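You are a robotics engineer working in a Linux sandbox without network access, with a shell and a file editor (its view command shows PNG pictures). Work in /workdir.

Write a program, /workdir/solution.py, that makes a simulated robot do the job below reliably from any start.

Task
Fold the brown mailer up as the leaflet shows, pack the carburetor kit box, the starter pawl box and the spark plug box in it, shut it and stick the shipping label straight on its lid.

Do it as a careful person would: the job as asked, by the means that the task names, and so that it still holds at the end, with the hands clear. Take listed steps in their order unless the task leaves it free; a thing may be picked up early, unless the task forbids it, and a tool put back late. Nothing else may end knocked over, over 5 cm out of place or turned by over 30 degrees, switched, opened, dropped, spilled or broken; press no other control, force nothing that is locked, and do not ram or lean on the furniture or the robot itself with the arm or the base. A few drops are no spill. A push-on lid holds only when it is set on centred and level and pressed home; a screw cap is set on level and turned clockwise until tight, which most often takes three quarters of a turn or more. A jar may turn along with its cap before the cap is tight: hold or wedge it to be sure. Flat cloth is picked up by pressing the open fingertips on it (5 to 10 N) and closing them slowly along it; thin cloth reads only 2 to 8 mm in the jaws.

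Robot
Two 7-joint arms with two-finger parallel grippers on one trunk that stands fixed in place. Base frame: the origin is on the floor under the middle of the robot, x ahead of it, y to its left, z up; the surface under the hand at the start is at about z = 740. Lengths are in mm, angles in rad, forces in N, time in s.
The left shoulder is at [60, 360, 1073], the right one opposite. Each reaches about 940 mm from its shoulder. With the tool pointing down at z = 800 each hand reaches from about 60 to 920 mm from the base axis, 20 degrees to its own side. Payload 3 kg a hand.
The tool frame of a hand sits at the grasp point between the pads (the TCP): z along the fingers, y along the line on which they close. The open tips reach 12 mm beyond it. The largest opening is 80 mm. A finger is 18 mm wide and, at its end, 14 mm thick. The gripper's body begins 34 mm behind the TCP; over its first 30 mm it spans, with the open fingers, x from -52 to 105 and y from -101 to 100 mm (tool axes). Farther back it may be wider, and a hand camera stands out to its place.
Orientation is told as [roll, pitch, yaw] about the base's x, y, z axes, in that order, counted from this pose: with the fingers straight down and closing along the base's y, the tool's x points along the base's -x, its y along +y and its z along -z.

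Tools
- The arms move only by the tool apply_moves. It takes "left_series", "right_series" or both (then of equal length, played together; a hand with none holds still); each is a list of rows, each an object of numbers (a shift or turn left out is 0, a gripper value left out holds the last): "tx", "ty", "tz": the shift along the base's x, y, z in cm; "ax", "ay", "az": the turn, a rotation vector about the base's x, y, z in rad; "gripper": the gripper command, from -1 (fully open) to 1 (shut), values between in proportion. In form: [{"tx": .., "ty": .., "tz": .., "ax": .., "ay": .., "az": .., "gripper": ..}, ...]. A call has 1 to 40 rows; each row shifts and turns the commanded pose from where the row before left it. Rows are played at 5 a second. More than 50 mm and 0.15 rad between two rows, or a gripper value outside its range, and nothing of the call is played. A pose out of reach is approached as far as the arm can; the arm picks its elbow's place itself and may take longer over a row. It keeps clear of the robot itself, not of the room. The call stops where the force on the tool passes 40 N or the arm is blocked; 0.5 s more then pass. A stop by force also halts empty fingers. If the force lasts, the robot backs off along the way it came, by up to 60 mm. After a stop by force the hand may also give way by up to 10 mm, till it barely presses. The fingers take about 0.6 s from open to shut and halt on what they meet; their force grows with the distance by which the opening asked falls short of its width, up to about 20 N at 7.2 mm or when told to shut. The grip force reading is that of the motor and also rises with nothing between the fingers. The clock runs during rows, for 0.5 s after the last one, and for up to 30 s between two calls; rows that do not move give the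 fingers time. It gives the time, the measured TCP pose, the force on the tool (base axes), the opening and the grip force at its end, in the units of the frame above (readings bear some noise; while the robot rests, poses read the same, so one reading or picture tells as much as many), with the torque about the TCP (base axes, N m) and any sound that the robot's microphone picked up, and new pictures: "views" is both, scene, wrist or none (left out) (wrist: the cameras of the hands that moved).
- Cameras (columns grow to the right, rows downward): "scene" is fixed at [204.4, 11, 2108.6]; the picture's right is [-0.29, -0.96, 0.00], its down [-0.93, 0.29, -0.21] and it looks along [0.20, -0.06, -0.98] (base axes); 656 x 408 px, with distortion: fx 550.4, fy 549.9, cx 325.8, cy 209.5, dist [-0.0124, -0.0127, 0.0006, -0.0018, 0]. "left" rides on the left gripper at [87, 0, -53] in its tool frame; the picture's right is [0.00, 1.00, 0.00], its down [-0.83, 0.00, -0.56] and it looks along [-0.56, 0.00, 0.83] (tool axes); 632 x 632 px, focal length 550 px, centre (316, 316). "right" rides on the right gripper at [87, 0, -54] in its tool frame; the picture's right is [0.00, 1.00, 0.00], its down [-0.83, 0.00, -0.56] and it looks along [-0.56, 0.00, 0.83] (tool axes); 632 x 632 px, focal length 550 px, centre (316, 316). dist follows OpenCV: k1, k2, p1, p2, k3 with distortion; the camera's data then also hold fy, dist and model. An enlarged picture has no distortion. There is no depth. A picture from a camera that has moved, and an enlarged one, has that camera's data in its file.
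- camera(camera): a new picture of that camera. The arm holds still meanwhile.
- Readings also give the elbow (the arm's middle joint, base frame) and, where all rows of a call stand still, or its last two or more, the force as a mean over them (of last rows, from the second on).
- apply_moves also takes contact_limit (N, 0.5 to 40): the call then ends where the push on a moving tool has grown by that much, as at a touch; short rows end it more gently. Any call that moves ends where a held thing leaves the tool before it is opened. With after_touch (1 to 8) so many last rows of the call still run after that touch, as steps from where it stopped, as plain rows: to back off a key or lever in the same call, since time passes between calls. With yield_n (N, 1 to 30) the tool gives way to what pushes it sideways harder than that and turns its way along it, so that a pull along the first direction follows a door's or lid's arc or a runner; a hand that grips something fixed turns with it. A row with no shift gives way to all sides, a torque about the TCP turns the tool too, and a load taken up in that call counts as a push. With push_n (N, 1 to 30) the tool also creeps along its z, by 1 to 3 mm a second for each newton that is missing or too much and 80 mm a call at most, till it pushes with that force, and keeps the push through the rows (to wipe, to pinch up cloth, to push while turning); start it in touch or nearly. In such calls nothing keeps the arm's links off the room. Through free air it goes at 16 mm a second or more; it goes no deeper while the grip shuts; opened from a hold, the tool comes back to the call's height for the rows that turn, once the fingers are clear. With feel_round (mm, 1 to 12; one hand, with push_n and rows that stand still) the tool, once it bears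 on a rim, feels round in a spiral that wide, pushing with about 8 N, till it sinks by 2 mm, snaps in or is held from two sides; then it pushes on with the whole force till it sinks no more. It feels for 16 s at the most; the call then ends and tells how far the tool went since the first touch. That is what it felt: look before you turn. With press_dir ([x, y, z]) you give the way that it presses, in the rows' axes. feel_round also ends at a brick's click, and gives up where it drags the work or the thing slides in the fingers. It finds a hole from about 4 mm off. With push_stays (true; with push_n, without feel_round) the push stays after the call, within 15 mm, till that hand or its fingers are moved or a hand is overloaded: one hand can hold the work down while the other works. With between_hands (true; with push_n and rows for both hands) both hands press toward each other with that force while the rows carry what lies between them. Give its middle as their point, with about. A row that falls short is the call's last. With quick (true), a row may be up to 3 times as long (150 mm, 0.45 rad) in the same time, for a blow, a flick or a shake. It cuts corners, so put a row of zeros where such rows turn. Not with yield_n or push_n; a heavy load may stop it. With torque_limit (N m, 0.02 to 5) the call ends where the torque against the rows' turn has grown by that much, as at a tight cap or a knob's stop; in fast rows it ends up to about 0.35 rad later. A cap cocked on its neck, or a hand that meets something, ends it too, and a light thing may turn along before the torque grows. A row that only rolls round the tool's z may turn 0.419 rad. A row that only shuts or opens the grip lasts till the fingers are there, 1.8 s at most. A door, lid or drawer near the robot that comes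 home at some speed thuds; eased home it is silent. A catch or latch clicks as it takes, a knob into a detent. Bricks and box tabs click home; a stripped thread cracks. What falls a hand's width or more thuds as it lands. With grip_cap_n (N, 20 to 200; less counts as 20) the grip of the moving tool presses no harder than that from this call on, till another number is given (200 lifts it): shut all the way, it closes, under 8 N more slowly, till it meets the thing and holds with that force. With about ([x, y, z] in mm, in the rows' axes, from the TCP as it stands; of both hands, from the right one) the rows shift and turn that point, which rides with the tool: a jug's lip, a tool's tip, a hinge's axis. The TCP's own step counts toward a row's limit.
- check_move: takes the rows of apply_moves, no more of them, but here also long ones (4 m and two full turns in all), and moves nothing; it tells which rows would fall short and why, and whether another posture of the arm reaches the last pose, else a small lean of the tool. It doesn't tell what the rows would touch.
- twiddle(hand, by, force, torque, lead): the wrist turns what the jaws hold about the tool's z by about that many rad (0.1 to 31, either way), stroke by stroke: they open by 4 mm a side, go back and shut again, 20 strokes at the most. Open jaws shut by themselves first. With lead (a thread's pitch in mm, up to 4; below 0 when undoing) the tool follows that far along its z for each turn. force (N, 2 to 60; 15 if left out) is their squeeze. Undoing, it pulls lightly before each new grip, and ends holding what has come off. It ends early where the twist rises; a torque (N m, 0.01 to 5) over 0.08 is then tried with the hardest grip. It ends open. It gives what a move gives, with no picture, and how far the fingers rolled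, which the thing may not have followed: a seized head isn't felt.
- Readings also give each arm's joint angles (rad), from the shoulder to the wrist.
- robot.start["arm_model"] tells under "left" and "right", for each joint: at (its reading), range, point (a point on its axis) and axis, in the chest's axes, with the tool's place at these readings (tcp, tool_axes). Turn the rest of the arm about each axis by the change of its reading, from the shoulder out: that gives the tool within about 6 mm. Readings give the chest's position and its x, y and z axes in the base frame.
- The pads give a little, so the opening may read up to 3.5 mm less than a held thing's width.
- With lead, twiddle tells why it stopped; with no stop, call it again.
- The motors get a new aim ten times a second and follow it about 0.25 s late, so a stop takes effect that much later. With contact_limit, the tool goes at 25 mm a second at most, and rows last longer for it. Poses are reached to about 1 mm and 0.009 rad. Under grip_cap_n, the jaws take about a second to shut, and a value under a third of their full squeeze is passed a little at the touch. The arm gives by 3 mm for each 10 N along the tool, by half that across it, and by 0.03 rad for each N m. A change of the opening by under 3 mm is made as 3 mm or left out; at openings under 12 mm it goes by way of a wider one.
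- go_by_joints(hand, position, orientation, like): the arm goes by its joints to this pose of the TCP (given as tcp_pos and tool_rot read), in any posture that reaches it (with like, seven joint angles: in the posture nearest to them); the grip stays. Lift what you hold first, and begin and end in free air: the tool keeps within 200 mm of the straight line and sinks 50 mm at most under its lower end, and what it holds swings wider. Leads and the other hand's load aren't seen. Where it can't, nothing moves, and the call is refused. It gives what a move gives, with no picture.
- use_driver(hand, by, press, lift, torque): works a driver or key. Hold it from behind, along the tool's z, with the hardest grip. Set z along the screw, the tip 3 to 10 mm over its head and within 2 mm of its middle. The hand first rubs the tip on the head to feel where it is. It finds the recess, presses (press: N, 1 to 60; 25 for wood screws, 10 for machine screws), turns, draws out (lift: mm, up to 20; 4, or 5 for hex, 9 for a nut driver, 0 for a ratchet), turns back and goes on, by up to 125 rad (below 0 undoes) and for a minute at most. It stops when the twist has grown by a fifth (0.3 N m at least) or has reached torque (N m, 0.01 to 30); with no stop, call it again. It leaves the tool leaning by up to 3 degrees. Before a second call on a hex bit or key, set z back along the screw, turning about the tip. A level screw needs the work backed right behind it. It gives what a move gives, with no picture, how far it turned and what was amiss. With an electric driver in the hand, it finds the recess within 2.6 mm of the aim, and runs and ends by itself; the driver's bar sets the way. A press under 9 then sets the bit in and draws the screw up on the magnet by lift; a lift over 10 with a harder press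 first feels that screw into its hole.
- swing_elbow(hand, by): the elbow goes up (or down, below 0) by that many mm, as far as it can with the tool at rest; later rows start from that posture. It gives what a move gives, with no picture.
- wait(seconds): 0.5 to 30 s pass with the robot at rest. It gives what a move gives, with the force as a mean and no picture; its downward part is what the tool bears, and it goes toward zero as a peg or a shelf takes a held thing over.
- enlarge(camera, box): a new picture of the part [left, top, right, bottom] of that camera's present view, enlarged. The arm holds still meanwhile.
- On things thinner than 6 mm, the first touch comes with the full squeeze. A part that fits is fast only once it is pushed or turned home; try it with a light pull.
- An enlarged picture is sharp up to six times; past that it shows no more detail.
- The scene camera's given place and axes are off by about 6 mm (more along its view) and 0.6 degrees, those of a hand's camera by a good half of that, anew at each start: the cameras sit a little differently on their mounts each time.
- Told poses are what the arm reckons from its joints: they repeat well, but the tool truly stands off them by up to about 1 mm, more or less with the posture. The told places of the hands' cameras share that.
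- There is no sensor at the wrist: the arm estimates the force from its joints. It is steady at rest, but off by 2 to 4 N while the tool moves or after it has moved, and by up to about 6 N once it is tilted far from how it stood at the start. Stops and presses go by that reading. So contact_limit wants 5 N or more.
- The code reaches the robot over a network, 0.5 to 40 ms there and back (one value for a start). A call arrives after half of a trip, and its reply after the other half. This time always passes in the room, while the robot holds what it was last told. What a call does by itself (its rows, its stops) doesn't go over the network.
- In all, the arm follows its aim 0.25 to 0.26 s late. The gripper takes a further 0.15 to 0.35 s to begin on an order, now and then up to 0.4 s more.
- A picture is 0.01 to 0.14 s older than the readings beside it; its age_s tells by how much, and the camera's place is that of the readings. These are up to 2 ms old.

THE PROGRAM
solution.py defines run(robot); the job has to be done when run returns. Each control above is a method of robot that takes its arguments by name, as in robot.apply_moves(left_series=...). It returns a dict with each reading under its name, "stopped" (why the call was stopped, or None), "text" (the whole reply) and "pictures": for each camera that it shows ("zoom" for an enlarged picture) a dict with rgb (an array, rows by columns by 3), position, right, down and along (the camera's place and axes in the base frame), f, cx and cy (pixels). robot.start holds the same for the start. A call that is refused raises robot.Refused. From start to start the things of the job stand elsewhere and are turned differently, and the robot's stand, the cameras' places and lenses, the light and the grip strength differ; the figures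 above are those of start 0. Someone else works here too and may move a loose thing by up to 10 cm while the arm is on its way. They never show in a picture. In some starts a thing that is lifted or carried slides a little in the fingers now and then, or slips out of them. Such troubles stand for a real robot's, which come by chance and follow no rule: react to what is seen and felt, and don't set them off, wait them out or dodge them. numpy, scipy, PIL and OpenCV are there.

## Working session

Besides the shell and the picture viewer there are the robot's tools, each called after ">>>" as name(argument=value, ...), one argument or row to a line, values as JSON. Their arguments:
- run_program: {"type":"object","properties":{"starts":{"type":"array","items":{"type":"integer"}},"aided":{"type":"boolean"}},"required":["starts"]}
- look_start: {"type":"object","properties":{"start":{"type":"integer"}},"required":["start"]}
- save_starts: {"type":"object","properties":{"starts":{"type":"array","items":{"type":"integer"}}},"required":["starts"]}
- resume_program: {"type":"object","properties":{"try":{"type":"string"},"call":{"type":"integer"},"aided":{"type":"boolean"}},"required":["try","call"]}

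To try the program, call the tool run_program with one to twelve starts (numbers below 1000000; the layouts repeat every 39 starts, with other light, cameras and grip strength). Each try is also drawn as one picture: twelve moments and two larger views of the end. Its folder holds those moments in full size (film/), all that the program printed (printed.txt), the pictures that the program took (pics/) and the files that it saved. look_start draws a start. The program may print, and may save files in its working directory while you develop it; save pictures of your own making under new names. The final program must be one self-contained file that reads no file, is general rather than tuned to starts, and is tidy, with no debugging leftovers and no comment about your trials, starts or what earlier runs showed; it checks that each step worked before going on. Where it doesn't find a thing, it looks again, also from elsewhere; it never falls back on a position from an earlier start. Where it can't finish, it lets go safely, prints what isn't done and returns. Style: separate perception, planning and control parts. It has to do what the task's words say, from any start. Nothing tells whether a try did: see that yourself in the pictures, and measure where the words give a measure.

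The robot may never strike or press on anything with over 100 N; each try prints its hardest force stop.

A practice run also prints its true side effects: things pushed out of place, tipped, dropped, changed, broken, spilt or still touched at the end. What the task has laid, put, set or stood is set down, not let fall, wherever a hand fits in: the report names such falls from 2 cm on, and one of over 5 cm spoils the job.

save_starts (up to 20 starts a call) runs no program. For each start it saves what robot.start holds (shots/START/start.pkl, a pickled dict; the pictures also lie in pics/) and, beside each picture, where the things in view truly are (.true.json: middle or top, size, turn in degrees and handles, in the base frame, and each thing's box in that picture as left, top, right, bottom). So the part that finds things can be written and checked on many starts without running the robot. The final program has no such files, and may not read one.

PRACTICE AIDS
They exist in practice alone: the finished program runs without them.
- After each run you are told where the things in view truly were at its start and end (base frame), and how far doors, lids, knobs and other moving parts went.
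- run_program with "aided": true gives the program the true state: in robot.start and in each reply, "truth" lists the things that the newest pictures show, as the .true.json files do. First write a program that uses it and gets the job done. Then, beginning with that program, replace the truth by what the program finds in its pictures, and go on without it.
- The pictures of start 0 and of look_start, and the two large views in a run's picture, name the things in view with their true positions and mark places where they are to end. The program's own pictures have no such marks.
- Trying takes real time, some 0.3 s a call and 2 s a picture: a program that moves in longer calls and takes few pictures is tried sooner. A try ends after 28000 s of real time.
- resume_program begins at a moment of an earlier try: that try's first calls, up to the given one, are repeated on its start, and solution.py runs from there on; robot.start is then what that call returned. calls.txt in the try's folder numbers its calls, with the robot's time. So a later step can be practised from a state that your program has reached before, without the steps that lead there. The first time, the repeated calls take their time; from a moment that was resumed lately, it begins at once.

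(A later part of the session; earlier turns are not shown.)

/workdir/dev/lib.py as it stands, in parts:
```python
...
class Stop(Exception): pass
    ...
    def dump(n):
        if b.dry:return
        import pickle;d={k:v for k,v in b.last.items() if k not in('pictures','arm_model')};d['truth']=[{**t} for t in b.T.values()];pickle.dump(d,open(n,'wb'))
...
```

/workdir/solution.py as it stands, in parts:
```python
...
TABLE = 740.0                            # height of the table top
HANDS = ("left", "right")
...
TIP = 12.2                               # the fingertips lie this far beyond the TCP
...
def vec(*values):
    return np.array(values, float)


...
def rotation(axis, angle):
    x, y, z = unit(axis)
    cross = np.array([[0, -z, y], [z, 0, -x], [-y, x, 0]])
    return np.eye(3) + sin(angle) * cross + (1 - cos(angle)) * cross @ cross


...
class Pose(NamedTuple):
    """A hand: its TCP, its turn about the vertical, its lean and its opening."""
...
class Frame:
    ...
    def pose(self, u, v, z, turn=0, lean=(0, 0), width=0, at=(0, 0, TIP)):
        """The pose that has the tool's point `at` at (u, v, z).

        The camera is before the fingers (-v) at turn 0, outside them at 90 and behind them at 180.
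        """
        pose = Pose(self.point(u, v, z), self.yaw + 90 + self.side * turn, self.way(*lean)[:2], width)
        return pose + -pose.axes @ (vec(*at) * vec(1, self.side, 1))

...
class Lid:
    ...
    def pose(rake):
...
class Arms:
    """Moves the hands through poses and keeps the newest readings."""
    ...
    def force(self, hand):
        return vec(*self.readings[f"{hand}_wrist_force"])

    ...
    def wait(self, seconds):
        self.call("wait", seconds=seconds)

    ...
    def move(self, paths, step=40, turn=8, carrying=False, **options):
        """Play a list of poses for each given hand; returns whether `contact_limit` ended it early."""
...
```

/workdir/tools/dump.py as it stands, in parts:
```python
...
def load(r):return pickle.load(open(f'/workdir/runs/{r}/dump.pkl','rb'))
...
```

```bash
cd /workdir && grep -n -E "stroke|draw_box" runs/071_start*/log.txt | cut -c1-250 | head -20; ls runs/071_start14 runs/073_start14; python3 - <<'E'
import pickle,numpy as np,glob
np.set_printoptions(precision=1,suppress=True,linewidth=200)
for r in sorted(glob.glob('runs/071_start*'))[:12]:
    d=pickle.load(open(f'{r}/dump.pkl','rb'))
    for t in d['trace']:
        if t['at'] and t['at'][0].startswith('stroke') and t['call']=='apply_moves' and len(t['hands'])==2 and t['left_tcp_pos'][2]<800:
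            print(r[-7:],t['n'],t['at'][0],np.array(t['left_tcp_pos']),np.array(t['left_wrist_force']),np.array(t['right_tcp_pos']),np.array(t['right_wrist_force']),t['notes'][:1] and t['notes'][0][:50])
E
```

```text
runs/071_start19/log.txt:4:#55 85s ['stroke:1844'] STOP stopped in row 14 (right hand): the force on the tool passed its limit at 40 N (the readings are from after the stop); the commanded pose is now the m
runs/071_start23/log.txt:4:#63 99s ['stroke:1844'] STOP stopped in row 15 (left hand): the force on the tool passed its limit at 40 N (the readings are from after the stop); the commanded pose is now the me
runs/071_start25/log.txt:6:#66 95s ['stroke:1844'] STOP stopped in row 8 (right hand): the force on the tool passed its limit at 40 N (the readings are from after the stop); the commanded pose is now the me
runs/071_start25/log.txt:11:#88 120s ['stroke:1844'] STOP stopped in row 5 (right hand): the force on the tool passed its limit at 40 N (the readings are from after the stop); the commanded pose is now the me
runs/071_start14:
calls.txt
dump.pkl
film
film.png
log.txt
pics
printed.txt
solution.py
states.pkl

runs/073_start14:
calls.txt
dump.pkl
film
film.png
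log.txt
pics
printed.txt
solution.py
states.pkl
start14 71 stroke:1840 [553.8  56.6 768.5] [-1.2 -0.5  2.5] [ 512.3 -199.4  767.9] [ 0.7 -0.4  2. ] []
start14 72 stroke:1842 [553.5  56.9 757.1] [ 1.1  0.6 -0.4] [ 512.8 -199.6  757. ] [-0.1 -0.6  1.7] []
start14 73 stroke:1844 [448.2 114.5 754.9] [ 2.9 -1.7 10.9] [ 379.3 -135.9  755.2] [ 3.1 -0.1  4.9] []
start14 83 stroke:1840 [466.  106.3 768.3] [-0.1  0.3  0.9] [ 408.3 -147.1  768. ] [2.2 1.  2.2] []
start14 84 stroke:1842 [466.5 106.2 755. ] [-2.8  1.3  8.8] [ 407.8 -147.4  760.1] [ 1.1 -0.5  1.5] []
start14 85 stroke:1844 [447.6 115.  754.9] [ 1.7 -3.5  6.3] [ 379.5 -135.7  755.7] [1.2 0.1 0.4] []
start14 95 stroke:1840 [449.5 113.9 767.8] [-0.8  0.6  0.8] [ 398.5 -140.8  767.7] [ 2.3 -0.1  1.2] []
start14 96 stroke:1842 [449.2 114.3 755. ] [-1.6  2.2  6.7] [ 397.9 -140.2  755.1] [ 1.3 -0.5  5.1] []
start14 97 stroke:1844 [447.3 115.1 754.9] [ 1.9 -3.4  4.4] [ 380.  -135.8  755.3] [ 1.9 -2.7  8.6] []
start19 53 stroke:1840 [713.2  79.5 768.1] [-0.8 -1.3  0.7] [ 535.6 -110.7  768.4] [0.8 0.4 0.3] []
start19 54 stroke:1842 [712.5  79.2 754.9] [-2.3  0.4  7. ] [ 535.6 -111.1  754.9] [-1.3 -1.3  9.1] []
start19 55 stroke:1844 [576.1  95.1 755.8] [-0.8 -0.9  1.3] [ 603.9 -163.8  755.3] [0.7 0.2 0.5] STOP stopped in row 14 (right hand): the force on 
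start19 75 stroke:1840 [656.5 100.6 768.3] [-1.4 -0.3  1.8] [ 519.3 -120.8  768.3] [-0.4  0.6  1.2] []
start19 76 stroke:1842 [656.6 100.6 756.8] [-0.2  0.1  2.1] [ 519.5 -121.3  755.8] [-0.3  1.   1.5] []
start19 77 stroke:1844 [532.4 126.9 754.9] [ 3.8 -0.3  8.8] [ 598.1 -125.9  755. ] [-4.6 -2.2  9. ] []
start19 87 stroke:1840 [554.7 129.5 768. ] [-0.7 -2.4  1.2] [ 578.3 -129.5  768.3] [-0.1  0.9  1.8] []
start19 88 stroke:1842 [554.  129.6 758.4] [-1.2 -1.7  2.6] [ 578.2 -129.2  755.9] [0.5 0.8 1.5] []
start19 89 stroke:1844 [531.3 125.6 755.2] [0.9 0.  3.3] [ 598.7 -125.5  755. ] [-2.7 -2.   8.3] []
start19 99 stroke:1840 [548.4 129.2 768. ] [-0.1 -0.4  0.9] [ 587.1 -127.4  767.6] [0.9 1.1 1.4] []
start19 100 stroke:1842 [547.9 129.5 756.5] [-1.5 -1.1  2.2] [ 587.2 -127.   755. ] [-1.8 -0.1  6. ] []
start19 101 stroke:1844 [530.8 125.4 755.2] [ 0.7 -0.9  1.6] [ 598.2 -125.6  755.1] [-3.4 -1.1  8. ] []
_start2 88 stroke:1840 [564.2 138.4 767.9] [-0.2  0.8  0.6] [ 598.8 -118.6  768.2] [ 0.4 -1.2 -0.9] []
_start2 89 stroke:1842 [564.2 138.4 755.1] [-2.   2.8  9.6] [ 598.7 -119.   755.1] [-1.9 -2.2  7. ] []
_start2 90 stroke:1844 [500.5 112.8 755.1] [ 2.7  2.9 10.5] [ 432.7 -138.7  755.3] [ 2.8 -1.8  7. ] []
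_start2 100 stroke:1840 [503.1 113.7 768.4] [ 0.6 -0.2  0.5] [ 444.  -139.6  768. ] [-0.3  0.   0.3] []
_start2 101 stroke:1842 [503.1 113.6 755.1] [-2.  -0.1  7. ] [ 443.4 -139.7  755.3] [-0.1 -3.4  8. ] []
_start2 102 stroke:1844 [499.8 112.6 755.3] [3.1 1.9 5.7] [ 432.3 -138.4  755.3] [ 3.5 -0.9  6.4] []
start20 91 stroke:1840 [491.4 258.4 767.9] [-0.3 -0.4  1.4] [490.8  -1.6 768.4] [-0.2  2.   0.9] []
start20 92 stroke:1842 [491.3 258.2 755.4] [-1.8  1.4  8.3] [491.   -1.6 755. ] [-0.7  1.5  1.2] []
start20 93 stroke:1844 [429.5 304.4 755.1] [ 4.1 -3.3 12.1] [494.5  54.2 754.7] [-1.4 -3.5  5.1] []
start23 61 stroke:1840 [590.9 244.8 768.5] [ 0.2 -2.   0.2] [484.9   7.6 768.1] [2.  0.  2.2] []
start23 62 stroke:1842 [591.  245.1 755.2] [-2.7 -0.2  8.7] [484.8   7.4 755.3] [ 1.9 -1.7  2.6] []
start23 63 stroke:1844 [441.5 136.6 755.5] [ 0.2 -2.2 -1.1] [ 495.7 -118.1  755.3] [ 1.2 -1.7  2.1] STOP stopped in row 15 (left hand): the force on t
start23 85 stroke:1840 [454.2 149.  768.2] [-0.6 -0.1 -0.8] [ 491.3 -108.7  768.1] [ 0.2 -0.9  2.1] []
start23 86 stroke:1842 [454.4 148.5 755.3] [-0.8  2.1  8.1] [ 491.3 -109.1  759.2] [-0.2 -1.6  2.7] []
start23 87 stroke:1844 [431.2 125.8 755.3] [3.3 2.9 9.7] [ 497.  -125.9  755.1] [ 0.5 -0.8  3.3] []
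start24 94 stroke:1840 [592.  119.  768.2] [ 1.3 -0.1  0.2] [ 530.6 -133.9  767.6] [-0.2  0.5 -0.4] []
start24 95 stroke:1842 [592.3 119.5 754.7] [1.1 2.  8.4] [ 530.5 -133.7  754.9] [-1.7  0.9  8.4] []
start24 96 stroke:1844 [549.2 215.2 754.7] [ 3.  -2.5  9.7] [481.8 -36.3 755.1] [ 1.4 -3.8  9.3] []
start25 51 stroke:1840 [667.8 -35.  767.6] [-0.8  1.   0.8] [ 541.9 -228.4  768.5] [ 1.2 -1.1  0.6] []
start25 52 stroke:1842 [667.6 -34.5 755.2] [-1.5  2.5  8.9] [ 541.8 -228.1  755.3] [ 0.1 -4.6  8.5] []
start25 53 stroke:1844 [518.2  13.8 755.3] [2.  1.8 9.1] [ 672.8 -158.4  755.4] [-1.9 -6.5  9.3] []
start25 64 stroke:1840 [666.1  21.4 767.9] [-0.5  0.   0.1] [ 503.6 -181.2  767.7] [ 0.4 -1.3  0. ] []
start25 65 stroke:1842 [667.   21.8 755.3] [-2.7  1.9  8.3] [ 503.7 -181.   755.4] [-2.  -4.4  7.9] []
start25 66 stroke:1844 [610.6  61.3 755.7] [-0.8  0.6  0.6] [ 556.1 -193.2  755.6] [ 0.  -1.1 -0.7] STOP stopped in row 8 (right hand): the force on t
start25 86 stroke:1840 [622.8  57.9 767.8] [-0.8 -0.8  1.5] [ 541.1 -188.6  768.4] [0.9 1.3 0.6] []
start25 87 stroke:1842 [622.4  57.8 755.3] [-0.4  1.   1.3] [ 540.9 -188.7  755.5] [-1.6 -3.1  8.4] []
start25 88 stroke:1844 [587.8  74.9 755.5] [-1.3  1.3  1.5] [ 576.9 -184.2  755.8] [ 0.5 -0.1 -0.2] STOP stopped in row 5 (right hand): the force on t
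start25 109 stroke:1840 [657.3  72.5 767.8] [0.4 1.5 1.5] [ 506.2 -139.   768.2] [ 1.3 -1.   0.2] []
start25 110 stroke:1842 [657.5  72.6 755.6] [0.1 0.9 1.8] [ 506.6 -139.1  755.3] [-1.3 -3.9  8. ] []
start25 111 stroke:1844 [532.  125.9 755.4] [3.  2.  7.5] [ 598.8 -126.1  755.6] [-4.5 -4.7  7.8] []
start25 121 stroke:1840 [552.2 128.2 768.5] [0.4 1.  0.5] [ 586.8 -129.   767.3] [ 1.  -0.5  2.3] []
start25 122 stroke:1842 [552.2 128.4 755. ] [-1.4  3.3  8. ] [ 586.9 -128.7  756.4] [1.3 0.5 0.9] []
start25 123 stroke:1844 [532.7 125.8 755.2] [4.  1.4 6.7] [ 598.  -125.9  755.5] [-2.4 -3.5  7.1] []
start27 38 stroke:1840 [604.7 113.  768.5] [-0.6 -0.5  0.6] [ 530.  -104.7  767.8] [-1.2  1.4  0.7] []
start27 39 stroke:1842 [604.4 112.5 755.1] [-1.9  0.8  8.2] [ 529.9 -104.6  754.8] [-1.9  0.3  6.8] []
start27 40 stroke:1844 [509.6  69.9 755.2] [5.1 2.5 8.4] [ 392.7 -129.8  755.1] [-0.8 -0.1  7.3] []
start27 50 stroke:1840 [506.4 128.4 768. ] [0.3 0.1 0.2] [ 445.  -125.1  767.9] [-2.3  0.6  2. ] []
start27 51 stroke:1842 [506.4 127.7 755.1] [-2.2  0.8  8. ] [ 444.9 -125.1  755. ] [0.1 0.6 1.8] []
start27 52 stroke:1844 [500.5 125.6 755.1] [3.2 1.  6.9] [ 431.6 -125.5  755. ] [0.  1.5 5.3] []
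start32 52 stroke:1840 [467.   20.7 767.8] [0.3 0.8 0.7] [ 579.9 -180.1  767.7] [-0.7  0.9  2.2] []
start32 53 stroke:1842 [466.9  21.  754.7] [-0.8  1.7  7.4] [ 579.3 -179.4  758.8] [-1.6  0.9  2.3] []
start32 54 stroke:1844 [391.  139.1 754.9] [ 2.8 -0.5  9.9] [504.4 -59.3 755.3] [-0.1 -2.7  7.8] []
start32 64 stroke:1840 [511.  113.1 767.6] [-0.2  0.3  0.2] [ 447.  -138.6  768.1] [0.4 1.7 2. ] []
start32 65 stroke:1842 [510.4 113.2 754.8] [-1.9  2.8  7.6] [ 446.8 -138.6  760.1] [-0.3  2.5  2.2] []
start32 66 stroke:1844 [497.4 134.2 754.9] [ 1.6 -3.1  7.2] [ 428.9 -115.2  755.3] [-0.8  1.2  2.2] []
start32 76 stroke:1840 [501.  129.3 768.4] [0.9 1.2 1.1] [ 443.8 -124.3  768.2] [0.6 2.  1.1] []
start32 77 stroke:1842 [500.7 129.1 754.8] [1.  0.3 1.7] [ 443.6 -124.3  755.3] [0.  0.9 2.5] []
start32 78 stroke:1844 [497.  135.1 754.8] [ 2.3 -2.   7.4] [ 430.  -115.6  755.3] [ 1.1 -1.8  9.2] []
start34 41 stroke:1840 [510.7 117.1 768.5] [-0.4  1.1  1. ] [674.3 -84.4 768.4] [ 0.8 -0.6 -0.1] []
start34 42 stroke:1842 [510.4 117.8 755.2] [-1.7  3.3 10.1] [674.2 -84.4 755.3] [-4.8 -2.3  8.9] []
start34 43 stroke:1844 [672.6 100.4 755.3] [-1.9  4.9  8.3] [488.5 -84.3 755.6] [ 1.5 -3.   7.9] []
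start34 53 stroke:1840 [539.2 125.1 767.9] [1.1 0.5 0.4] [ 582.8 -131.5  768.3] [-1.9 -1.4 -0.3] []
start34 54 stroke:1842 [539.  125.2 755.2] [-1.6  3.6  8.4] [ 582.8 -131.5  755.3] [-3.  -0.7  7. ] []
start34 55 stroke:1844 [598.5 118.4 755.4] [-3.   3.8  9. ] [ 532.7 -133.   755.2] [ 1.4 -1.6  7.8] []
start34 65 stroke:1840 [587.2 121.8 768.1] [-0.1  0.9  0.7] [ 535.3 -134.3  767.9] [-1.6 -0.4 -0.3] []
start34 66 stroke:1842 [586.9 121.8 755.2] [-3.   3.5  7.2] [ 536.3 -133.7  755.4] [-4.5 -2.4  7.4] []
start34 67 stroke:1844 [598.  118.8 755.4] [-3.5  2.6  9. ] [ 532.7 -133.1  755.4] [ 0.9 -2.1  6.7] []
start35 74 stroke:1840 [610.9 116.9 768.9] [-0.4 -0.1 -1.3] [ 625.1 -141.9  768. ] [-1.7  1.   0.4] []
start35 75 stroke:1842 [611.7 117.8 755.4] [-0.7  1.6  6.7] [ 624.9 -142.   755.5] [-1.4 -0.7  6.7] []
start35 76 stroke:1844 [580.8 174.6 755.3] [ 1.6 -4.3  8.4] [647.  -75.2 755.3] [-1.6 -3.9 10.3] []
_start7 132 stroke:1840 [628.9 179.1 767.8] [ 0.8 -1.5  2.7] [597.8 -79.  768.6] [-0.5 -0.9  0.8] []
_start7 133 stroke:1842 [628.8 178.6 758. ] [-0.8 -1.6  1.9] [597.6 -79.1 754.9] [-2.5 -2.2  8.4] []
_start7 134 stroke:1844 [530.5 145.8 755.4] [2.8 0.  6.9] [ 597.2 -103.5  754.9] [-0.4  2.1  6.5] []
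_start7 144 stroke:1840 [554.2 152.3 767.5] [-0.8 -2.5  1.9] [ 597.6 -102.8  768.1] [-0.9 -0.6  1.3] []
_start7 145 stroke:1842 [554.3 152.1 757.8] [-1.3 -2.4  1.8] [ 597.5 -102.4  755. ] [-3.7 -2.8 10.3] []
_start7 146 stroke:1844 [529.9 145.5 755.3] [2.1 0.9 2.3] [ 597.2 -103.4  755. ] [-1.3  1.2  7.7] []
_start7 156 stroke:1840 [553.4 151.8 767.7] [ 0.3 -1.2  1. ] [ 598.3 -103.6  767.9] [-1.1 -0.7  0.2] []
_start7 157 stroke:1842 [553.7 152.  755.7] [-0.3 -0.6  3. ] [ 598.3 -103.2  754.9] [ 0.2 -1.2  7.2] []
_start7 158 stroke:1844 [530.3 145.6 755.3] [1.9 0.6 4.5] [ 597.7 -104.4  755.1] [-0.4 -0.5  7. ] []
```

```bash
cd /workdir && python3 - <<'E'
import pickle,numpy as np,glob
np.set_printoptions(precision=2,suppress=True,linewidth=220)
for r,ns in (('073_start25',(52,53,54,74,75,86,87,88,108,109)),('073_start32',(75,76,77,98,99)),('071_start19',(54,55)),('071_start23',(62,63)),('071_start25',(65,66,87,88))):
    d=pickle.load(open(f'runs/{r}/dump.pkl','rb'))
    for t in d['trace']:
        if t['n'] in ns:
            print(r,t['n'],f"{t['clock']:.1f}",'L',np.array(t['left_joint angles']),np.degrees(t['left_tool_rot']).round(0),'R',np.array(t['right_joint angles']),np.degrees(t['right_tool_rot']).round(0),t['notes'][:1] and t['notes'][0][13:38])
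E
sed -n 52,55p runs/073_start25/calls.txt | cut -c1-400
```

```text
073_start25 52 73.2 L [-0.    1.23  0.84  1.32 -0.97  1.01 -1.14] [   0.    0. -123.] R [-0.83  0.94  0.98  2.24 -1.3   0.77  0.1 ] [-0.  0. 57.] []
073_start25 53 75.4 L [-0.13  1.03  0.79  1.72 -0.96  0.83 -0.45] [  0.   0. -90.] R [-0.78  1.05  1.    2.05 -1.27  0.87 -0.56] [ 0.  0. 90.] in row 9 (right hand): th
073_start25 54 77.2 L [-0.09  1.11  0.81  1.57 -0.96  0.9  -0.76] [   0.   -0. -105.] R [-0.81  0.99  0.98  2.14 -1.28  0.81 -0.26] [-0. -0. 74.] in row 7 (left hand): the
073_start25 74 102.0 L [-0.05  1.21  0.79  1.31 -0.92  0.99 -1.29] [   0.   -0. -126.] R [-0.75  0.94  0.97  2.21 -1.28  0.76  0.2 ] [-0.  0. 54.] []
073_start25 75 106.3 L [-0.1   0.69  0.62  2.23 -0.9   0.5   0.45] [  0.  -0. -45.] R [-0.5   1.23  1.04  1.7  -1.25  1.03 -1.34] [  0.   0. 135.] []
073_start25 86 117.5 L [-0.28  1.09  0.86  1.69 -1.04  0.89 -0.9 ] [  -0.    0. -111.] R [-0.69  0.95  0.96  2.17 -1.27  0.78 -0.05] [-0.  0. 69.] []
073_start25 87 120.4 L [-0.32  0.84  0.79  2.11 -1.05  0.65  0.11] [  0.  -0. -64.] R [-0.56  1.15  1.    1.82 -1.22  0.95 -1.02] [  0.   0. 116.] in row 13 (right hand): t
073_start25 88 121.9 L [-0.33  0.86  0.8   2.08 -1.04  0.67 -0.01] [  0.   0. -69.] R [-0.58  1.11  0.98  1.85 -1.21  0.92 -0.92] [  0.   0. 111.] in row 5 (left hand): the
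073_start25 108 146.2 L [-0.41  1.04  0.9   1.85 -1.11  0.85 -0.81] [   0.   -0. -108.] R [-0.62  0.95  0.96  2.17 -1.26  0.78 -0.04] [-0.  0. 72.] []
073_start25 109 148.5 L [-0.47  0.85  0.85  2.16 -1.13  0.68 -0.12] [  0.  -0. -75.] R [-0.55  1.09  0.99  1.94 -1.23  0.9  -0.71] [  0.   0. 105.] []
073_start32 75 104.8 L [-0.36  0.99  0.98  2.14 -1.27  0.82  0.42] [  0.   0. -61.] R [-0.66  1.    0.96  2.07 -1.23  0.81 -0.99] [ -0.   0. 119.] []
073_start32 76 106.5 L [-0.47  0.93  0.99  2.28 -1.33  0.76  0.45] [ -0.  -0. -61.] R [-0.6   0.99  0.97  2.1  -1.25  0.82 -0.9 ] [  0.   0. 119.] in row 6 (left hand): the
073_start32 77 107.7 L [-0.46  0.93  0.99  2.29 -1.32  0.76  0.46] [  0.   0. -61.] R [-0.59  0.99  0.96  2.1  -1.24  0.81 -0.9 ] [ -0.  -0. 120.] in row 4 (left hand): the
073_start32 98 133.0 L [-0.42  0.94  0.96  2.19 -1.26  0.77  0.11] [  0.   0. -75.] R [-0.73  0.94  0.96  2.2  -1.27  0.77 -0.69] [  0.   0. 105.] []
073_start32 99 135.5 L [-0.63  0.82  0.96  2.43 -1.36  0.66  0.14] [  0.  -0. -75.] R [-0.59  0.95  0.98  2.23 -1.31  0.78 -0.49] [ -0.   0. 105.] []
071_start19 54 81.7 L [-0.19  1.18  0.8   1.41 -0.94  0.96 -1.46] [  -0.    0. -133.] R [-0.53  0.96  0.95  2.12 -1.23  0.79  0.42] [-0.  0. 47.] []
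071_start19 55 84.9 L [-0.24  0.83  0.69  2.   -0.9   0.63 -0.41] [  0.  -0. -84.] R [-0.61  1.05  0.97  1.97 -1.22  0.87 -0.62] [ 0.  0. 96.] in row 14 (right hand): t
071_start23 62 95.8 L [-0.79  0.98  0.95  2.1  -1.23  0.8  -1.02] [   0.    0. -114.] R [-0.24  0.98  0.92  2.04 -1.18  0.8   0.29] [-0.  0. 66.] []
071_start23 63 99.4 L [-0.59  0.78  0.92  2.42 -1.31  0.62  0.05] [  0.   0. -78.] R [-0.55  0.89  0.94  2.25 -1.26  0.72 -0.47] [  0.  -0. 102.] in row 15 (left hand): th
071_start25 65 92.9 L [-0.17  1.19  0.88  1.49 -1.04  0.98 -1.23] [   0.   -0. -129.] R [-0.74  0.91  0.98  2.3  -1.33  0.74  0.35] [-0.  0. 51.] []
071_start25 66 94.9 L [-0.27  1.01  0.82  1.8  -1.02  0.82 -0.69] [   0.   -0. -101.] R [-0.74  0.98  0.99  2.16 -1.28  0.81 -0.25] [ 0.  0. 78.] in row 8 (right hand): th
071_start25 87 118.6 L [-0.29  1.07  0.87  1.75 -1.06  0.88 -0.81] [  -0.   -0. -109.] R [-0.72  0.94  0.97  2.2  -1.27  0.78 -0.1 ] [ 0.  0. 72.] []
071_start25 88 120.1 L [-0.32  0.97  0.83  1.91 -1.05  0.78 -0.48] [  0.   0. -92.] R [-0.69  1.    0.97  2.08 -1.25  0.83 -0.44] [ 0.  0. 87.] in row 5 (right hand): th
52 73.2 s apply_moves
53 75.4 s apply_moves
54 77.2 s apply_moves
55 78.9 s apply_moves
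```

```bash
cd /workdir && cat > /tmp/exp_stroke.py <<'E'

np.set_printoptions(precision=1,suppress=True,linewidth=220)
def run(robot):
    import pickle,base64
    now=robot.wait(seconds=0.5)
    robot.start.update({**now,**START})
    A=Arms(robot)
    P={h:A.aim[h] for h in HANDS};mid=(P['left'].p+P['right'].p)/2
    def poses(s,z):
        R=rotation(Z,70*s);out={}
        for h in HANDS:
            p=mid+R@(P[h].p-mid)+vec(-25,70,0)*s;p[2]=TABLE+TIP+z
            out[h]=Pose(p,P[h].yaw+70*s,vec(0,0),0)
        return out
    s=0.
    for name,n,z,kw in CASES:
        res=[]
        for rep in range(4):
            goal=1. if s<.5 else 0.
            A.move({h:[poses(s,z+8)[h],poses(s,z+3)[h],poses(s,z)[h],poses(s,z)[h]] for h in HANDS})
            f0=[A.force(h)[2] for h in HANDS]
            ss=np.linspace(s,goal,max(int(n*abs(goal-s)),1)+1)[1:]
            try:
                r=A.move({h:[poses(q,z)[h] for q in ss] for h in HANDS},step=40,**kw);res.append('CL' if r else 'ok')
            except Failed as e:res.append(str(e)[11:34])
            s=(A.pose('left').yaw-P['left'].yaw)/70
            res[-1]+=f' {f0[0]:.0f},{f0[1]:.0f} s={s:.2f}'
        print(name,res)
E
python3 - <<'E'
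import pickle,glob
st=pickle.load(open('runs/073_start25/states.pkl','rb'))[0]['start']
src=''.join(open(f).read() for f in sorted(glob.glob('src/[1-4]*.py')))
open('solution.py','w').write(src+f'\nSTART={st!r}\n'+"CASES=[('base',18,-1,{}),('slow',36,-1,{}),('light',18,1,{}),('cl',36,-1,dict(contact_limit=20)),('base',18,-1,{})]\n"+open('/tmp/exp_stroke.py').read())
E
python3 -m py_compile solution.py
```

```text
(no output)
```

>>> resume_program(
  try="073_start25",
  call=52,
  aided=true,
)

```text
start 25: the program crashed; ended at 78 s after 4 calls; force stops 2, the hardest at 40 N; side effects: po box is still touched; picture: runs/074_start25/film.png
truly, at the start (base frame, mm): brown mailer middle [660.0, -82.0, 741.0], turned 132.0 degrees; carburetor kit box middle [531.0, 203.0, 748.0], turned 73.0 degrees; brown mailer inside top [657.0, -85.0, 743.0], turned 132.0 degrees; starter pawl box middle [887.0, 227.0, 748.0], turned -118.0 degrees; spark plug box middle [639.0, 298.0, 751.0], turned 1.0 degrees; shipping label middle [755.0, -392.0, 815.0], turned -86.0 degrees; brown mailer left lid wing middle [595.0, -290.0, 741.0], turned to 0.0 degrees (shut 90.0, open 0.0); brown mailer lid middle [521.0, -206.0, 741.0], turned to -0.0 degrees (shut 90.0, open 0.0); brown mailer left back ear middle [673.0, -235.0, 741.0], turned to 0.0 degrees (shut 90.0, open 0.0); brown mailer tuck flap middle [455.0, -265.0, 741.0], turned to -0.0 degrees (shut 90.0, open 0.0); brown mailer back wall middle [590.0, -145.0, 741.0], turned to -0.0 degrees (shut 90.0, open 0.0); brown mailer right front ear middle [648.0, 71.0, 741.0], turned to -0.0 degrees (shut 90.0, open 0.0); brown mailer right inner wall middle [525.0, 69.0, 741.0], turned to 0.0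 degrees (shut 90.0, open 0.0); label feeder middle [788.0, -390.0, 777.0], turned -86.0 degrees; brown mailer right wall top middle [549.0, 42.0, 741.0], turned to 0.0 degrees (shut 90.0, open 0.0); brown mailer left outer wall middle [748.0, -180.0, 741.0], turned to 0.0 degrees (shut 90.0, open 0.0)
truly, at the end (base frame, mm): brown mailer middle [646.0, -59.0, 742.0], turned 142.0 degrees; carburetor kit box middle [515.0, 321.0, 748.0], turned 72.0 degrees; starter pawl box middle [887.0, 227.0, 748.0], turned -118.0 degrees; spark plug box middle [639.0, 298.0, 751.0], turned 1.0 degrees; shipping label middle [755.0, -392.0, 815.0], turned -86.0 degrees; brown mailer lid middle [532.0, -206.0, 741.0], turned to 0.0 degrees (shut 90.0, open 0.0); brown mailer front wall middle [704.0, 15.0, 742.0], turned to 0.1 degrees (shut 90.0, open 0.0); brown mailer left lid wing middle [619.0, -275.0, 742.0], turned to 0.1 degrees (shut 90.0, open 0.0); brown mailer tuck flap middle [478.0, -276.0, 742.0], turned to 0.0 degrees (shut 90.0, open 0.0); brown mailer back wall middle [589.0, -133.0, 742.0], turned to -0.0 degrees (shut 90.0, open 0.0); brown mailer right outer wall middle [543.0, 22.0, 742.0], turned to 0.0 degrees (shut 90.0, open 0.0); brown mailer left back ear middle [686.0, -207.0, 742.0], turned to 0.1 degrees (shut 90.0, open 0.0); brown mailer right wall top middle [515.0, 44.0, 742.0], turned to -0.0 degrees (shut 90.0, open 0.0); brown mailer right lid wing middle [444.0, -138.0, 742.0], turned to 0.1 degrees (shut 90.0, open 0.0); brown mailer right back ear middle [493.0, -57.0, 742.0], turned to 0.1 degrees (shut 90.0, open 0.0); brown mailer left front ear middle [800.0, -61.0, 742.0], turned to 0.0 degrees (shut 90.0, open 0.0)
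truly, parts that move: brown mailer left lid wing turns from 90 (shut) to 0 (open) degrees: 0 at the start, 0 to 0.1 on the way, 0.1 at the end; brown mailer lid turns from 90 (shut) to 0 (open) degrees: -0 at the start, -0 to -0 on the way, 0 at the end; brown mailer left back ear turns from 90 (shut) to 0 (open) degrees: 0 at the start, 0 to 0.1 on the way, 0.1 at the end; brown mailer tuck flap turns from 90 (shut) to 0 (open) degrees: -0 at the start, -0 to -0 on the way, 0 at the end; brown mailer back wall turns from 90 (shut) to 0 (open) degrees: -0 at the start, -0 to -0 on the way, -0 at the end; brown mailer right front ear turns from 90 (shut) to 0 (open) degrees: -0 at the start, -0 to -0 on the way, 0 at the end; brown mailer right inner wall turns from 90 (shut) to 0 (open) degrees: 0 at the start, 0 to 0 on the way, 0 at the end; brown mailer right wall top turns from 90 (shut) to 0 (open) degrees: 0 at the start, 0 to 0 on the way, -0 at the end
Traceback (most recent call last):
  File "solution.py", line 1669, in run
    A.move({h:[poses(s,z+8)[h],poses(s,z+3)[h],poses(s,z)[h],poses(s,z)[h]] for h in HANDS})
    ~~~~~~^^^^^^^^^^^^^^^^^^^^^^^^^^^^^^^^^^^^^^^^^^^^^^^^^^^^^^^^^^^^^^^^^^^^^^^^^^^^^^^^^^
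  File "solution.py", line 1565, in move
    raise Blocked(stop or "a pose is out of reach")
<run_path>.Blocked: stopped in row 4 (right hand): the force on the tool passed its limit at 40 N (the readings are from after the stop); the commanded pose is now the measured one
```

```bash
cd /workdir && cat > /tmp/exp_stroke.py <<'E'

np.set_printoptions(precision=1,suppress=True,linewidth=220)
def run(robot):
    now=robot.wait(seconds=0.5)
    robot.start.update({**now,**START})
    A=Arms(robot)
    P={h:A.aim[h] for h in HANDS};mid=(P['left'].p+P['right'].p)/2
    def poses(s,z,w=0):
        R=rotation(Z,70*s);out={}
        for h in HANDS:
            p=mid+R@(P[h].p-mid)+vec(-25,70,0)*s;p[2]=TABLE+TIP+z
            out[h]=Pose(p,P[h].yaw+70*s,vec(0,0),w)
        return out
    s=0.
    for name,n,z,w,kw in CASES:
        res=[]
        for rep in range(REPS):
            goal=1. if s<.5 else 0.
            try:
                A.move({h:[poses(s,z+q,w)[h] for q in (15,15,15,15,15,15,15,8,3,0,0)] for h in HANDS})
                f0=[A.force(h)[2] for h in HANDS]
                ss=np.linspace(s,goal,max(int(n*abs(goal-s)),1)+1)[1:]
                r=A.move({h:[poses(q,z,w)[h] for q in ss] for h in HANDS},step=40,**kw);res.append('CL' if r else 'ok')
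            except Failed as e:res.append(str(e)[11:26])
            s=(A.pose('left').yaw-P['left'].yaw)/70
            res[-1]+=f' {f0[0]:.0f},{f0[1]:.0f} s={s:.2f}'
        print(name,res)
E
cat > /tmp/mkexp.py <<'E'
import pickle,glob,sys
st=pickle.load(open(f'/workdir/runs/{sys.argv[1]}/states.pkl','rb'))[0]['start']
src=''.join(open(f).read() for f in sorted(glob.glob('/workdir/src/[1-4]*.py')))
open('/workdir/solution.py','w').write(src+f'\nSTART={st!r}\n'+sys.argv[3]+'\n'+open(sys.argv[2]).read())
E
python3 /tmp/mkexp.py 073_start25 /tmp/exp_stroke.py "REPS=4;CASES=[('base',18,-1,0,{}),('slow',36,-1,0,{}),('light',18,1,0,{}),('open',18,-1,24,{}),('base',18,-1,0,{})]"; python3 -m py_compile solution.py
```

```text
(no output)
```

>>> resume_program(
  try="073_start25",
  call=52,
)

```text
start 25: the program ran to its end; ended at 192 s after 41 calls; force stops 11, the hardest at 40 N; side effects: po box front is still touched; picture: runs/075_start25/film.png
truly, at the start (base frame, mm): brown mailer middle [660.0, -82.0, 741.0], turned 132.0 degrees; carburetor kit box middle [531.0, 203.0, 748.0], turned 73.0 degrees; brown mailer inside top [657.0, -85.0, 743.0], turned 132.0 degrees; starter pawl box middle [887.0, 227.0, 748.0], turned -118.0 degrees; spark plug box middle [639.0, 298.0, 751.0], turned 1.0 degrees; shipping label middle [755.0, -392.0, 815.0], turned -86.0 degrees; brown mailer left lid wing middle [595.0, -290.0, 741.0], turned to 0.0 degrees (shut 90.0, open 0.0); brown mailer lid middle [521.0, -206.0, 741.0], turned to -0.0 degrees (shut 90.0, open 0.0); brown mailer left back ear middle [673.0, -235.0, 741.0], turned to 0.0 degrees (shut 90.0, open 0.0); brown mailer tuck flap middle [455.0, -265.0, 741.0], turned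 to -0.0 degrees (shut 90.0, open 0.0); brown mailer back wall middle [590.0, -145.0, 741.0], turned to -0.0 degrees (shut 90.0, open 0.0); brown mailer right front ear middle [648.0, 71.0, 741.0], turned to -0.0 degrees (shut 90.0, open 0.0); brown mailer right inner wall middle [525.0, 69.0, 741.0], turned to 0.0 degrees (shut 90.0, open 0.0); label feeder middle [788.0, -390.0, 777.0], turned -86.0 degrees; brown mailer right wall top middle [549.0, 42.0, 741.0], turned to 0.0 degrees (shut 90.0, open 0.0); brown mailer left outer wall middle [748.0, -180.0, 741.0], turned to 0.0 degrees (shut 90.0, open 0.0)
truly, at the end (base frame, mm): brown mailer middle [509.0, -45.0, 742.0], turned 167.0 degrees; brown mailer inside top [508.0, -49.0, 743.0], turned 167.0 degrees; starter pawl box middle [887.0, 227.0, 748.0], turned -118.0 degrees; spark plug box middle [639.0, 298.0, 751.0], turned 1.0 degrees; shipping label middle [755.0, -392.0, 815.0], turned -86.0 degrees; brown mailer left back ear middle [608.0, -162.0, 742.0], turned to 0.2 degrees (shut 90.0, open 0.0); brown mailer front wall middle [530.0, 47.0, 742.0], turned to 0.0 degrees (shut 90.0, open 0.0); brown mailer left lid wing middle [577.0, -252.0, 742.0], turned to 0.0 degrees (shut 90.0, open 0.0); brown mailer left front ear middle [649.0, 19.0, 742.0], turned to 0.5 degrees (shut 90.0, open 0.0); brown mailer left outer wall middle [637.0, -74.0, 742.0], turned to 0.0 degrees (shut 90.0, open 0.0); brown mailer left wall top middle [672.0, -82.0, 742.0], turned to -0.0 degrees (shut 90.0, open 0.0); brown mailer back wall middle [488.0, -137.0, 742.0], turned to -0.0 degrees (shut 90.0, open 0.0); brown mailer lid middle [468.0, -227.0, 741.0], turned to 0.0 degrees (shut 90.0, open 0.0); brown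 mailer left inner wall middle [706.0, -89.0, 742.0], turned to 0.0 degrees (shut 90.0, open 0.0); brown mailer right front ear middle [410.0, 72.0, 742.0], turned to 0.4 degrees (shut 90.0, open 0.0); brown mailer right outer wall middle [381.0, -16.0, 742.0], turned to 0.0 degrees (shut 90.0, open 0.0)
truly, parts that move: brown mailer left lid wing turns from 90 (shut) to 0 (open) degrees: 0 at the start, -0.1 to 0.1 on the way, 0 at the end; brown mailer lid turns from 90 (shut) to 0 (open) degrees: -0 at the start, -0 to 0.1 on the way, 0 at the end; brown mailer left back ear turns from 90 (shut) to 0 (open) degrees: 0 at the start, 0 to 0.2 on the way, 0.2 at the end; brown mailer tuck flap turns from 90 (shut) to 0 (open) degrees: -0 at the start, -0 to 0.1 on the way, 0 at the end; brown mailer back wall turns from 90 (shut) to 0 (open) degrees: -0 at the start, -0.1 to -0 on the way, -0 at the end; brown mailer right front ear turns from 90 (shut) to 0 (open) degrees: -0 at the start, -0 to 0.4 on the way, 0.4 at the end; brown mailer right inner wall turns from 90 (shut) to 0 (open) degrees: 0 at the start, 0 to 0 on the way, -0 at the end; brown mailer right wall top turns from 90 (shut) to 0 (open) degrees: 0 at the start, 0 to 0 on the way, 0 at the end
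base ['row 6 (right ha 18,21 s=0.25', 'ok 9,11 s=1.00', 'row 6 (left han 10,10 s=0.74', 'row 6 (left han 12,11 s=0.49']
slow ['ok 10,10 s=1.00', 'row 32 (left ha 11,7 s=0.17', 'ok 9,10 s=1.00', 'ok 11,9 s=0.00']
light ['ok 6,6 s=1.01', 'ok 8,6 s=0.00', 'ok 5,8 s=1.00', 'row 8 (left han 5,4 s=0.67']
open ['row 8 (left han 10,10 s=0.27', 'ok 10,12 s=1.00', 'row 3 (left han 10,8 s=0.95', 'row 4 (left han 12,9 s=0.84']
base ['ok 11,8 s=0.00', 'row 15 (right h 7,13 s=0.76', 'row 3 (left han 11,3 s=0.67', 'row 3 (left han 10,4 s=0.63']
```

```bash
cd /workdir && python3 /tmp/mkexp.py 073_start25 /tmp/exp_stroke.py "REPS=6;CASES=[('cl',18,0.5,0,dict(contact_limit=22)),('slowlight',36,0.5,0,{})]"; python3 -m py_compile solution.py
```

```text
(no output)
```

>>> resume_program(
  try="073_start25",
  call=52,
)

```text
start 25: the program ran to its end; ended at 179 s after 25 calls; force stops 0; side effects: po box is still touched; po box lid is still touched; picture: runs/076_start25/film.png
truly, at the start (base frame, mm): brown mailer middle [660.0, -82.0, 741.0], turned 132.0 degrees; carburetor kit box middle [531.0, 203.0, 748.0], turned 73.0 degrees; brown mailer inside top [657.0, -85.0, 743.0], turned 132.0 degrees; starter pawl box middle [887.0, 227.0, 748.0], turned -118.0 degrees; spark plug box middle [639.0, 298.0, 751.0], turned 1.0 degrees; shipping label middle [755.0, -392.0, 815.0], turned -86.0 degrees; brown mailer left lid wing middle [595.0, -290.0, 741.0], turned to 0.0 degrees (shut 90.0, open 0.0); brown mailer lid middle [521.0, -206.0, 741.0], turned to -0.0 degrees (shut 90.0, open 0.0); brown mailer left back ear middle [673.0, -235.0, 741.0], turned to 0.0 degrees (shut 90.0, open 0.0); brown mailer tuck flap middle [455.0, -265.0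, 741.0], turned to -0.0 degrees (shut 90.0, open 0.0); brown mailer back wall middle [590.0, -145.0, 741.0], turned to -0.0 degrees (shut 90.0, open 0.0); brown mailer right front ear middle [648.0, 71.0, 741.0], turned to -0.0 degrees (shut 90.0, open 0.0); brown mailer right inner wall middle [525.0, 69.0, 741.0], turned to 0.0 degrees (shut 90.0, open 0.0); label feeder middle [788.0, -390.0, 777.0], turned -86.0 degrees; brown mailer right wall top middle [549.0, 42.0, 741.0], turned to 0.0 degrees (shut 90.0, open 0.0); brown mailer left outer wall middle [748.0, -180.0, 741.0], turned to 0.0 degrees (shut 90.0, open 0.0)
truly, at the end (base frame, mm): brown mailer middle [581.0, 17.0, 741.0], turned -171.0 degrees; carburetor kit box middle [515.0, 321.0, 748.0], turned 72.0 degrees; brown mailer inside top [581.0, 13.0, 743.0], turned -171.0 degrees; starter pawl box middle [887.0, 227.0, 748.0], turned -118.0 degrees; spark plug box middle [639.0, 298.0, 751.0], turned 1.0 degrees; shipping label middle [755.0, -392.0, 815.0], turned -86.0 degrees; brown mailer lid middle [610.0, -167.0, 741.0], turned to 0.0 degrees (shut 90.0, open 0.0); brown mailer right outer wall middle [451.0, -3.0, 742.0], turned to 0.0 degrees (shut 90.0, open 0.0); brown mailer left lid wing middle [720.0, -150.0, 742.0], turned to 0.1 degrees (shut 90.0, open 0.0); brown mailer right front ear middle [445.0, 90.0, 742.0], turned to 0.0 degrees (shut 90.0, open 0.0); brown mailer front wall middle [566.0, 110.0, 742.0], turned to 0.0 degrees (shut 90.0, open 0.0); brown mailer back wall middle [595.0, -76.0, 741.0], turned to -0.0 degrees (shut 90.0, open 0.0); brown mailer tuck flap middle [623.0, -255.0, 742.0], turned to 0.0 degrees (shut 90.0, open 0.0); brown mailer right wall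 top middle [416.0, -9.0, 742.0], turned to -0.0 degrees (shut 90.0, open 0.0); brown mailer left back ear middle [716.0, -55.0, 742.0], turned to 0.1 degrees (shut 90.0, open 0.0); brown mailer right back ear middle [474.0, -93.0, 742.0], turned to 0.1 degrees (shut 90.0, open 0.0)
truly, parts that move: brown mailer left lid wing turns from 90 (shut) to 0 (open) degrees: 0 at the start, 0 to 0.1 on the way, 0.1 at the end; brown mailer lid turns from 90 (shut) to 0 (open) degrees: -0 at the start, -0 to -0 on the way, 0 at the end; brown mailer left back ear turns from 90 (shut) to 0 (open) degrees: 0 at the start, 0 to 0.1 on the way, 0.1 at the end; brown mailer tuck flap turns from 90 (shut) to 0 (open) degrees: -0 at the start, -0 to -0 on the way, 0 at the end; brown mailer back wall turns from 90 (shut) to 0 (open) degrees: -0 at the start, -0 to -0 on the way, -0 at the end; brown mailer right front ear turns from 90 (shut) to 0 (open) degrees: -0 at the start, -0 to -0 on the way, 0 at the end; brown mailer right inner wall turns from 90 (shut) to 0 (open) degrees: 0 at the start, 0 to 0 on the way, -0 at the end; brown mailer right wall top turns from 90 (shut) to 0 (open) degrees: 0 at the start, 0 to 0 on the way, -0 at the end
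cl ['CL 13,18 s=0.41', 'ok 6,7 s=1.00', 'CL 7,7 s=0.77', 'CL 15,13 s=0.50', 'ok 8,7 s=-0.00', 'ok 7,8 s=1.00']
slowlight ['ok 9,7 s=0.00', 'ok 7,7 s=0.99', 'ok 8,6 s=0.00', 'ok 6,8 s=1.00', 'ok 7,7 s=-0.00', 'ok 6,9 s=0.99']
```

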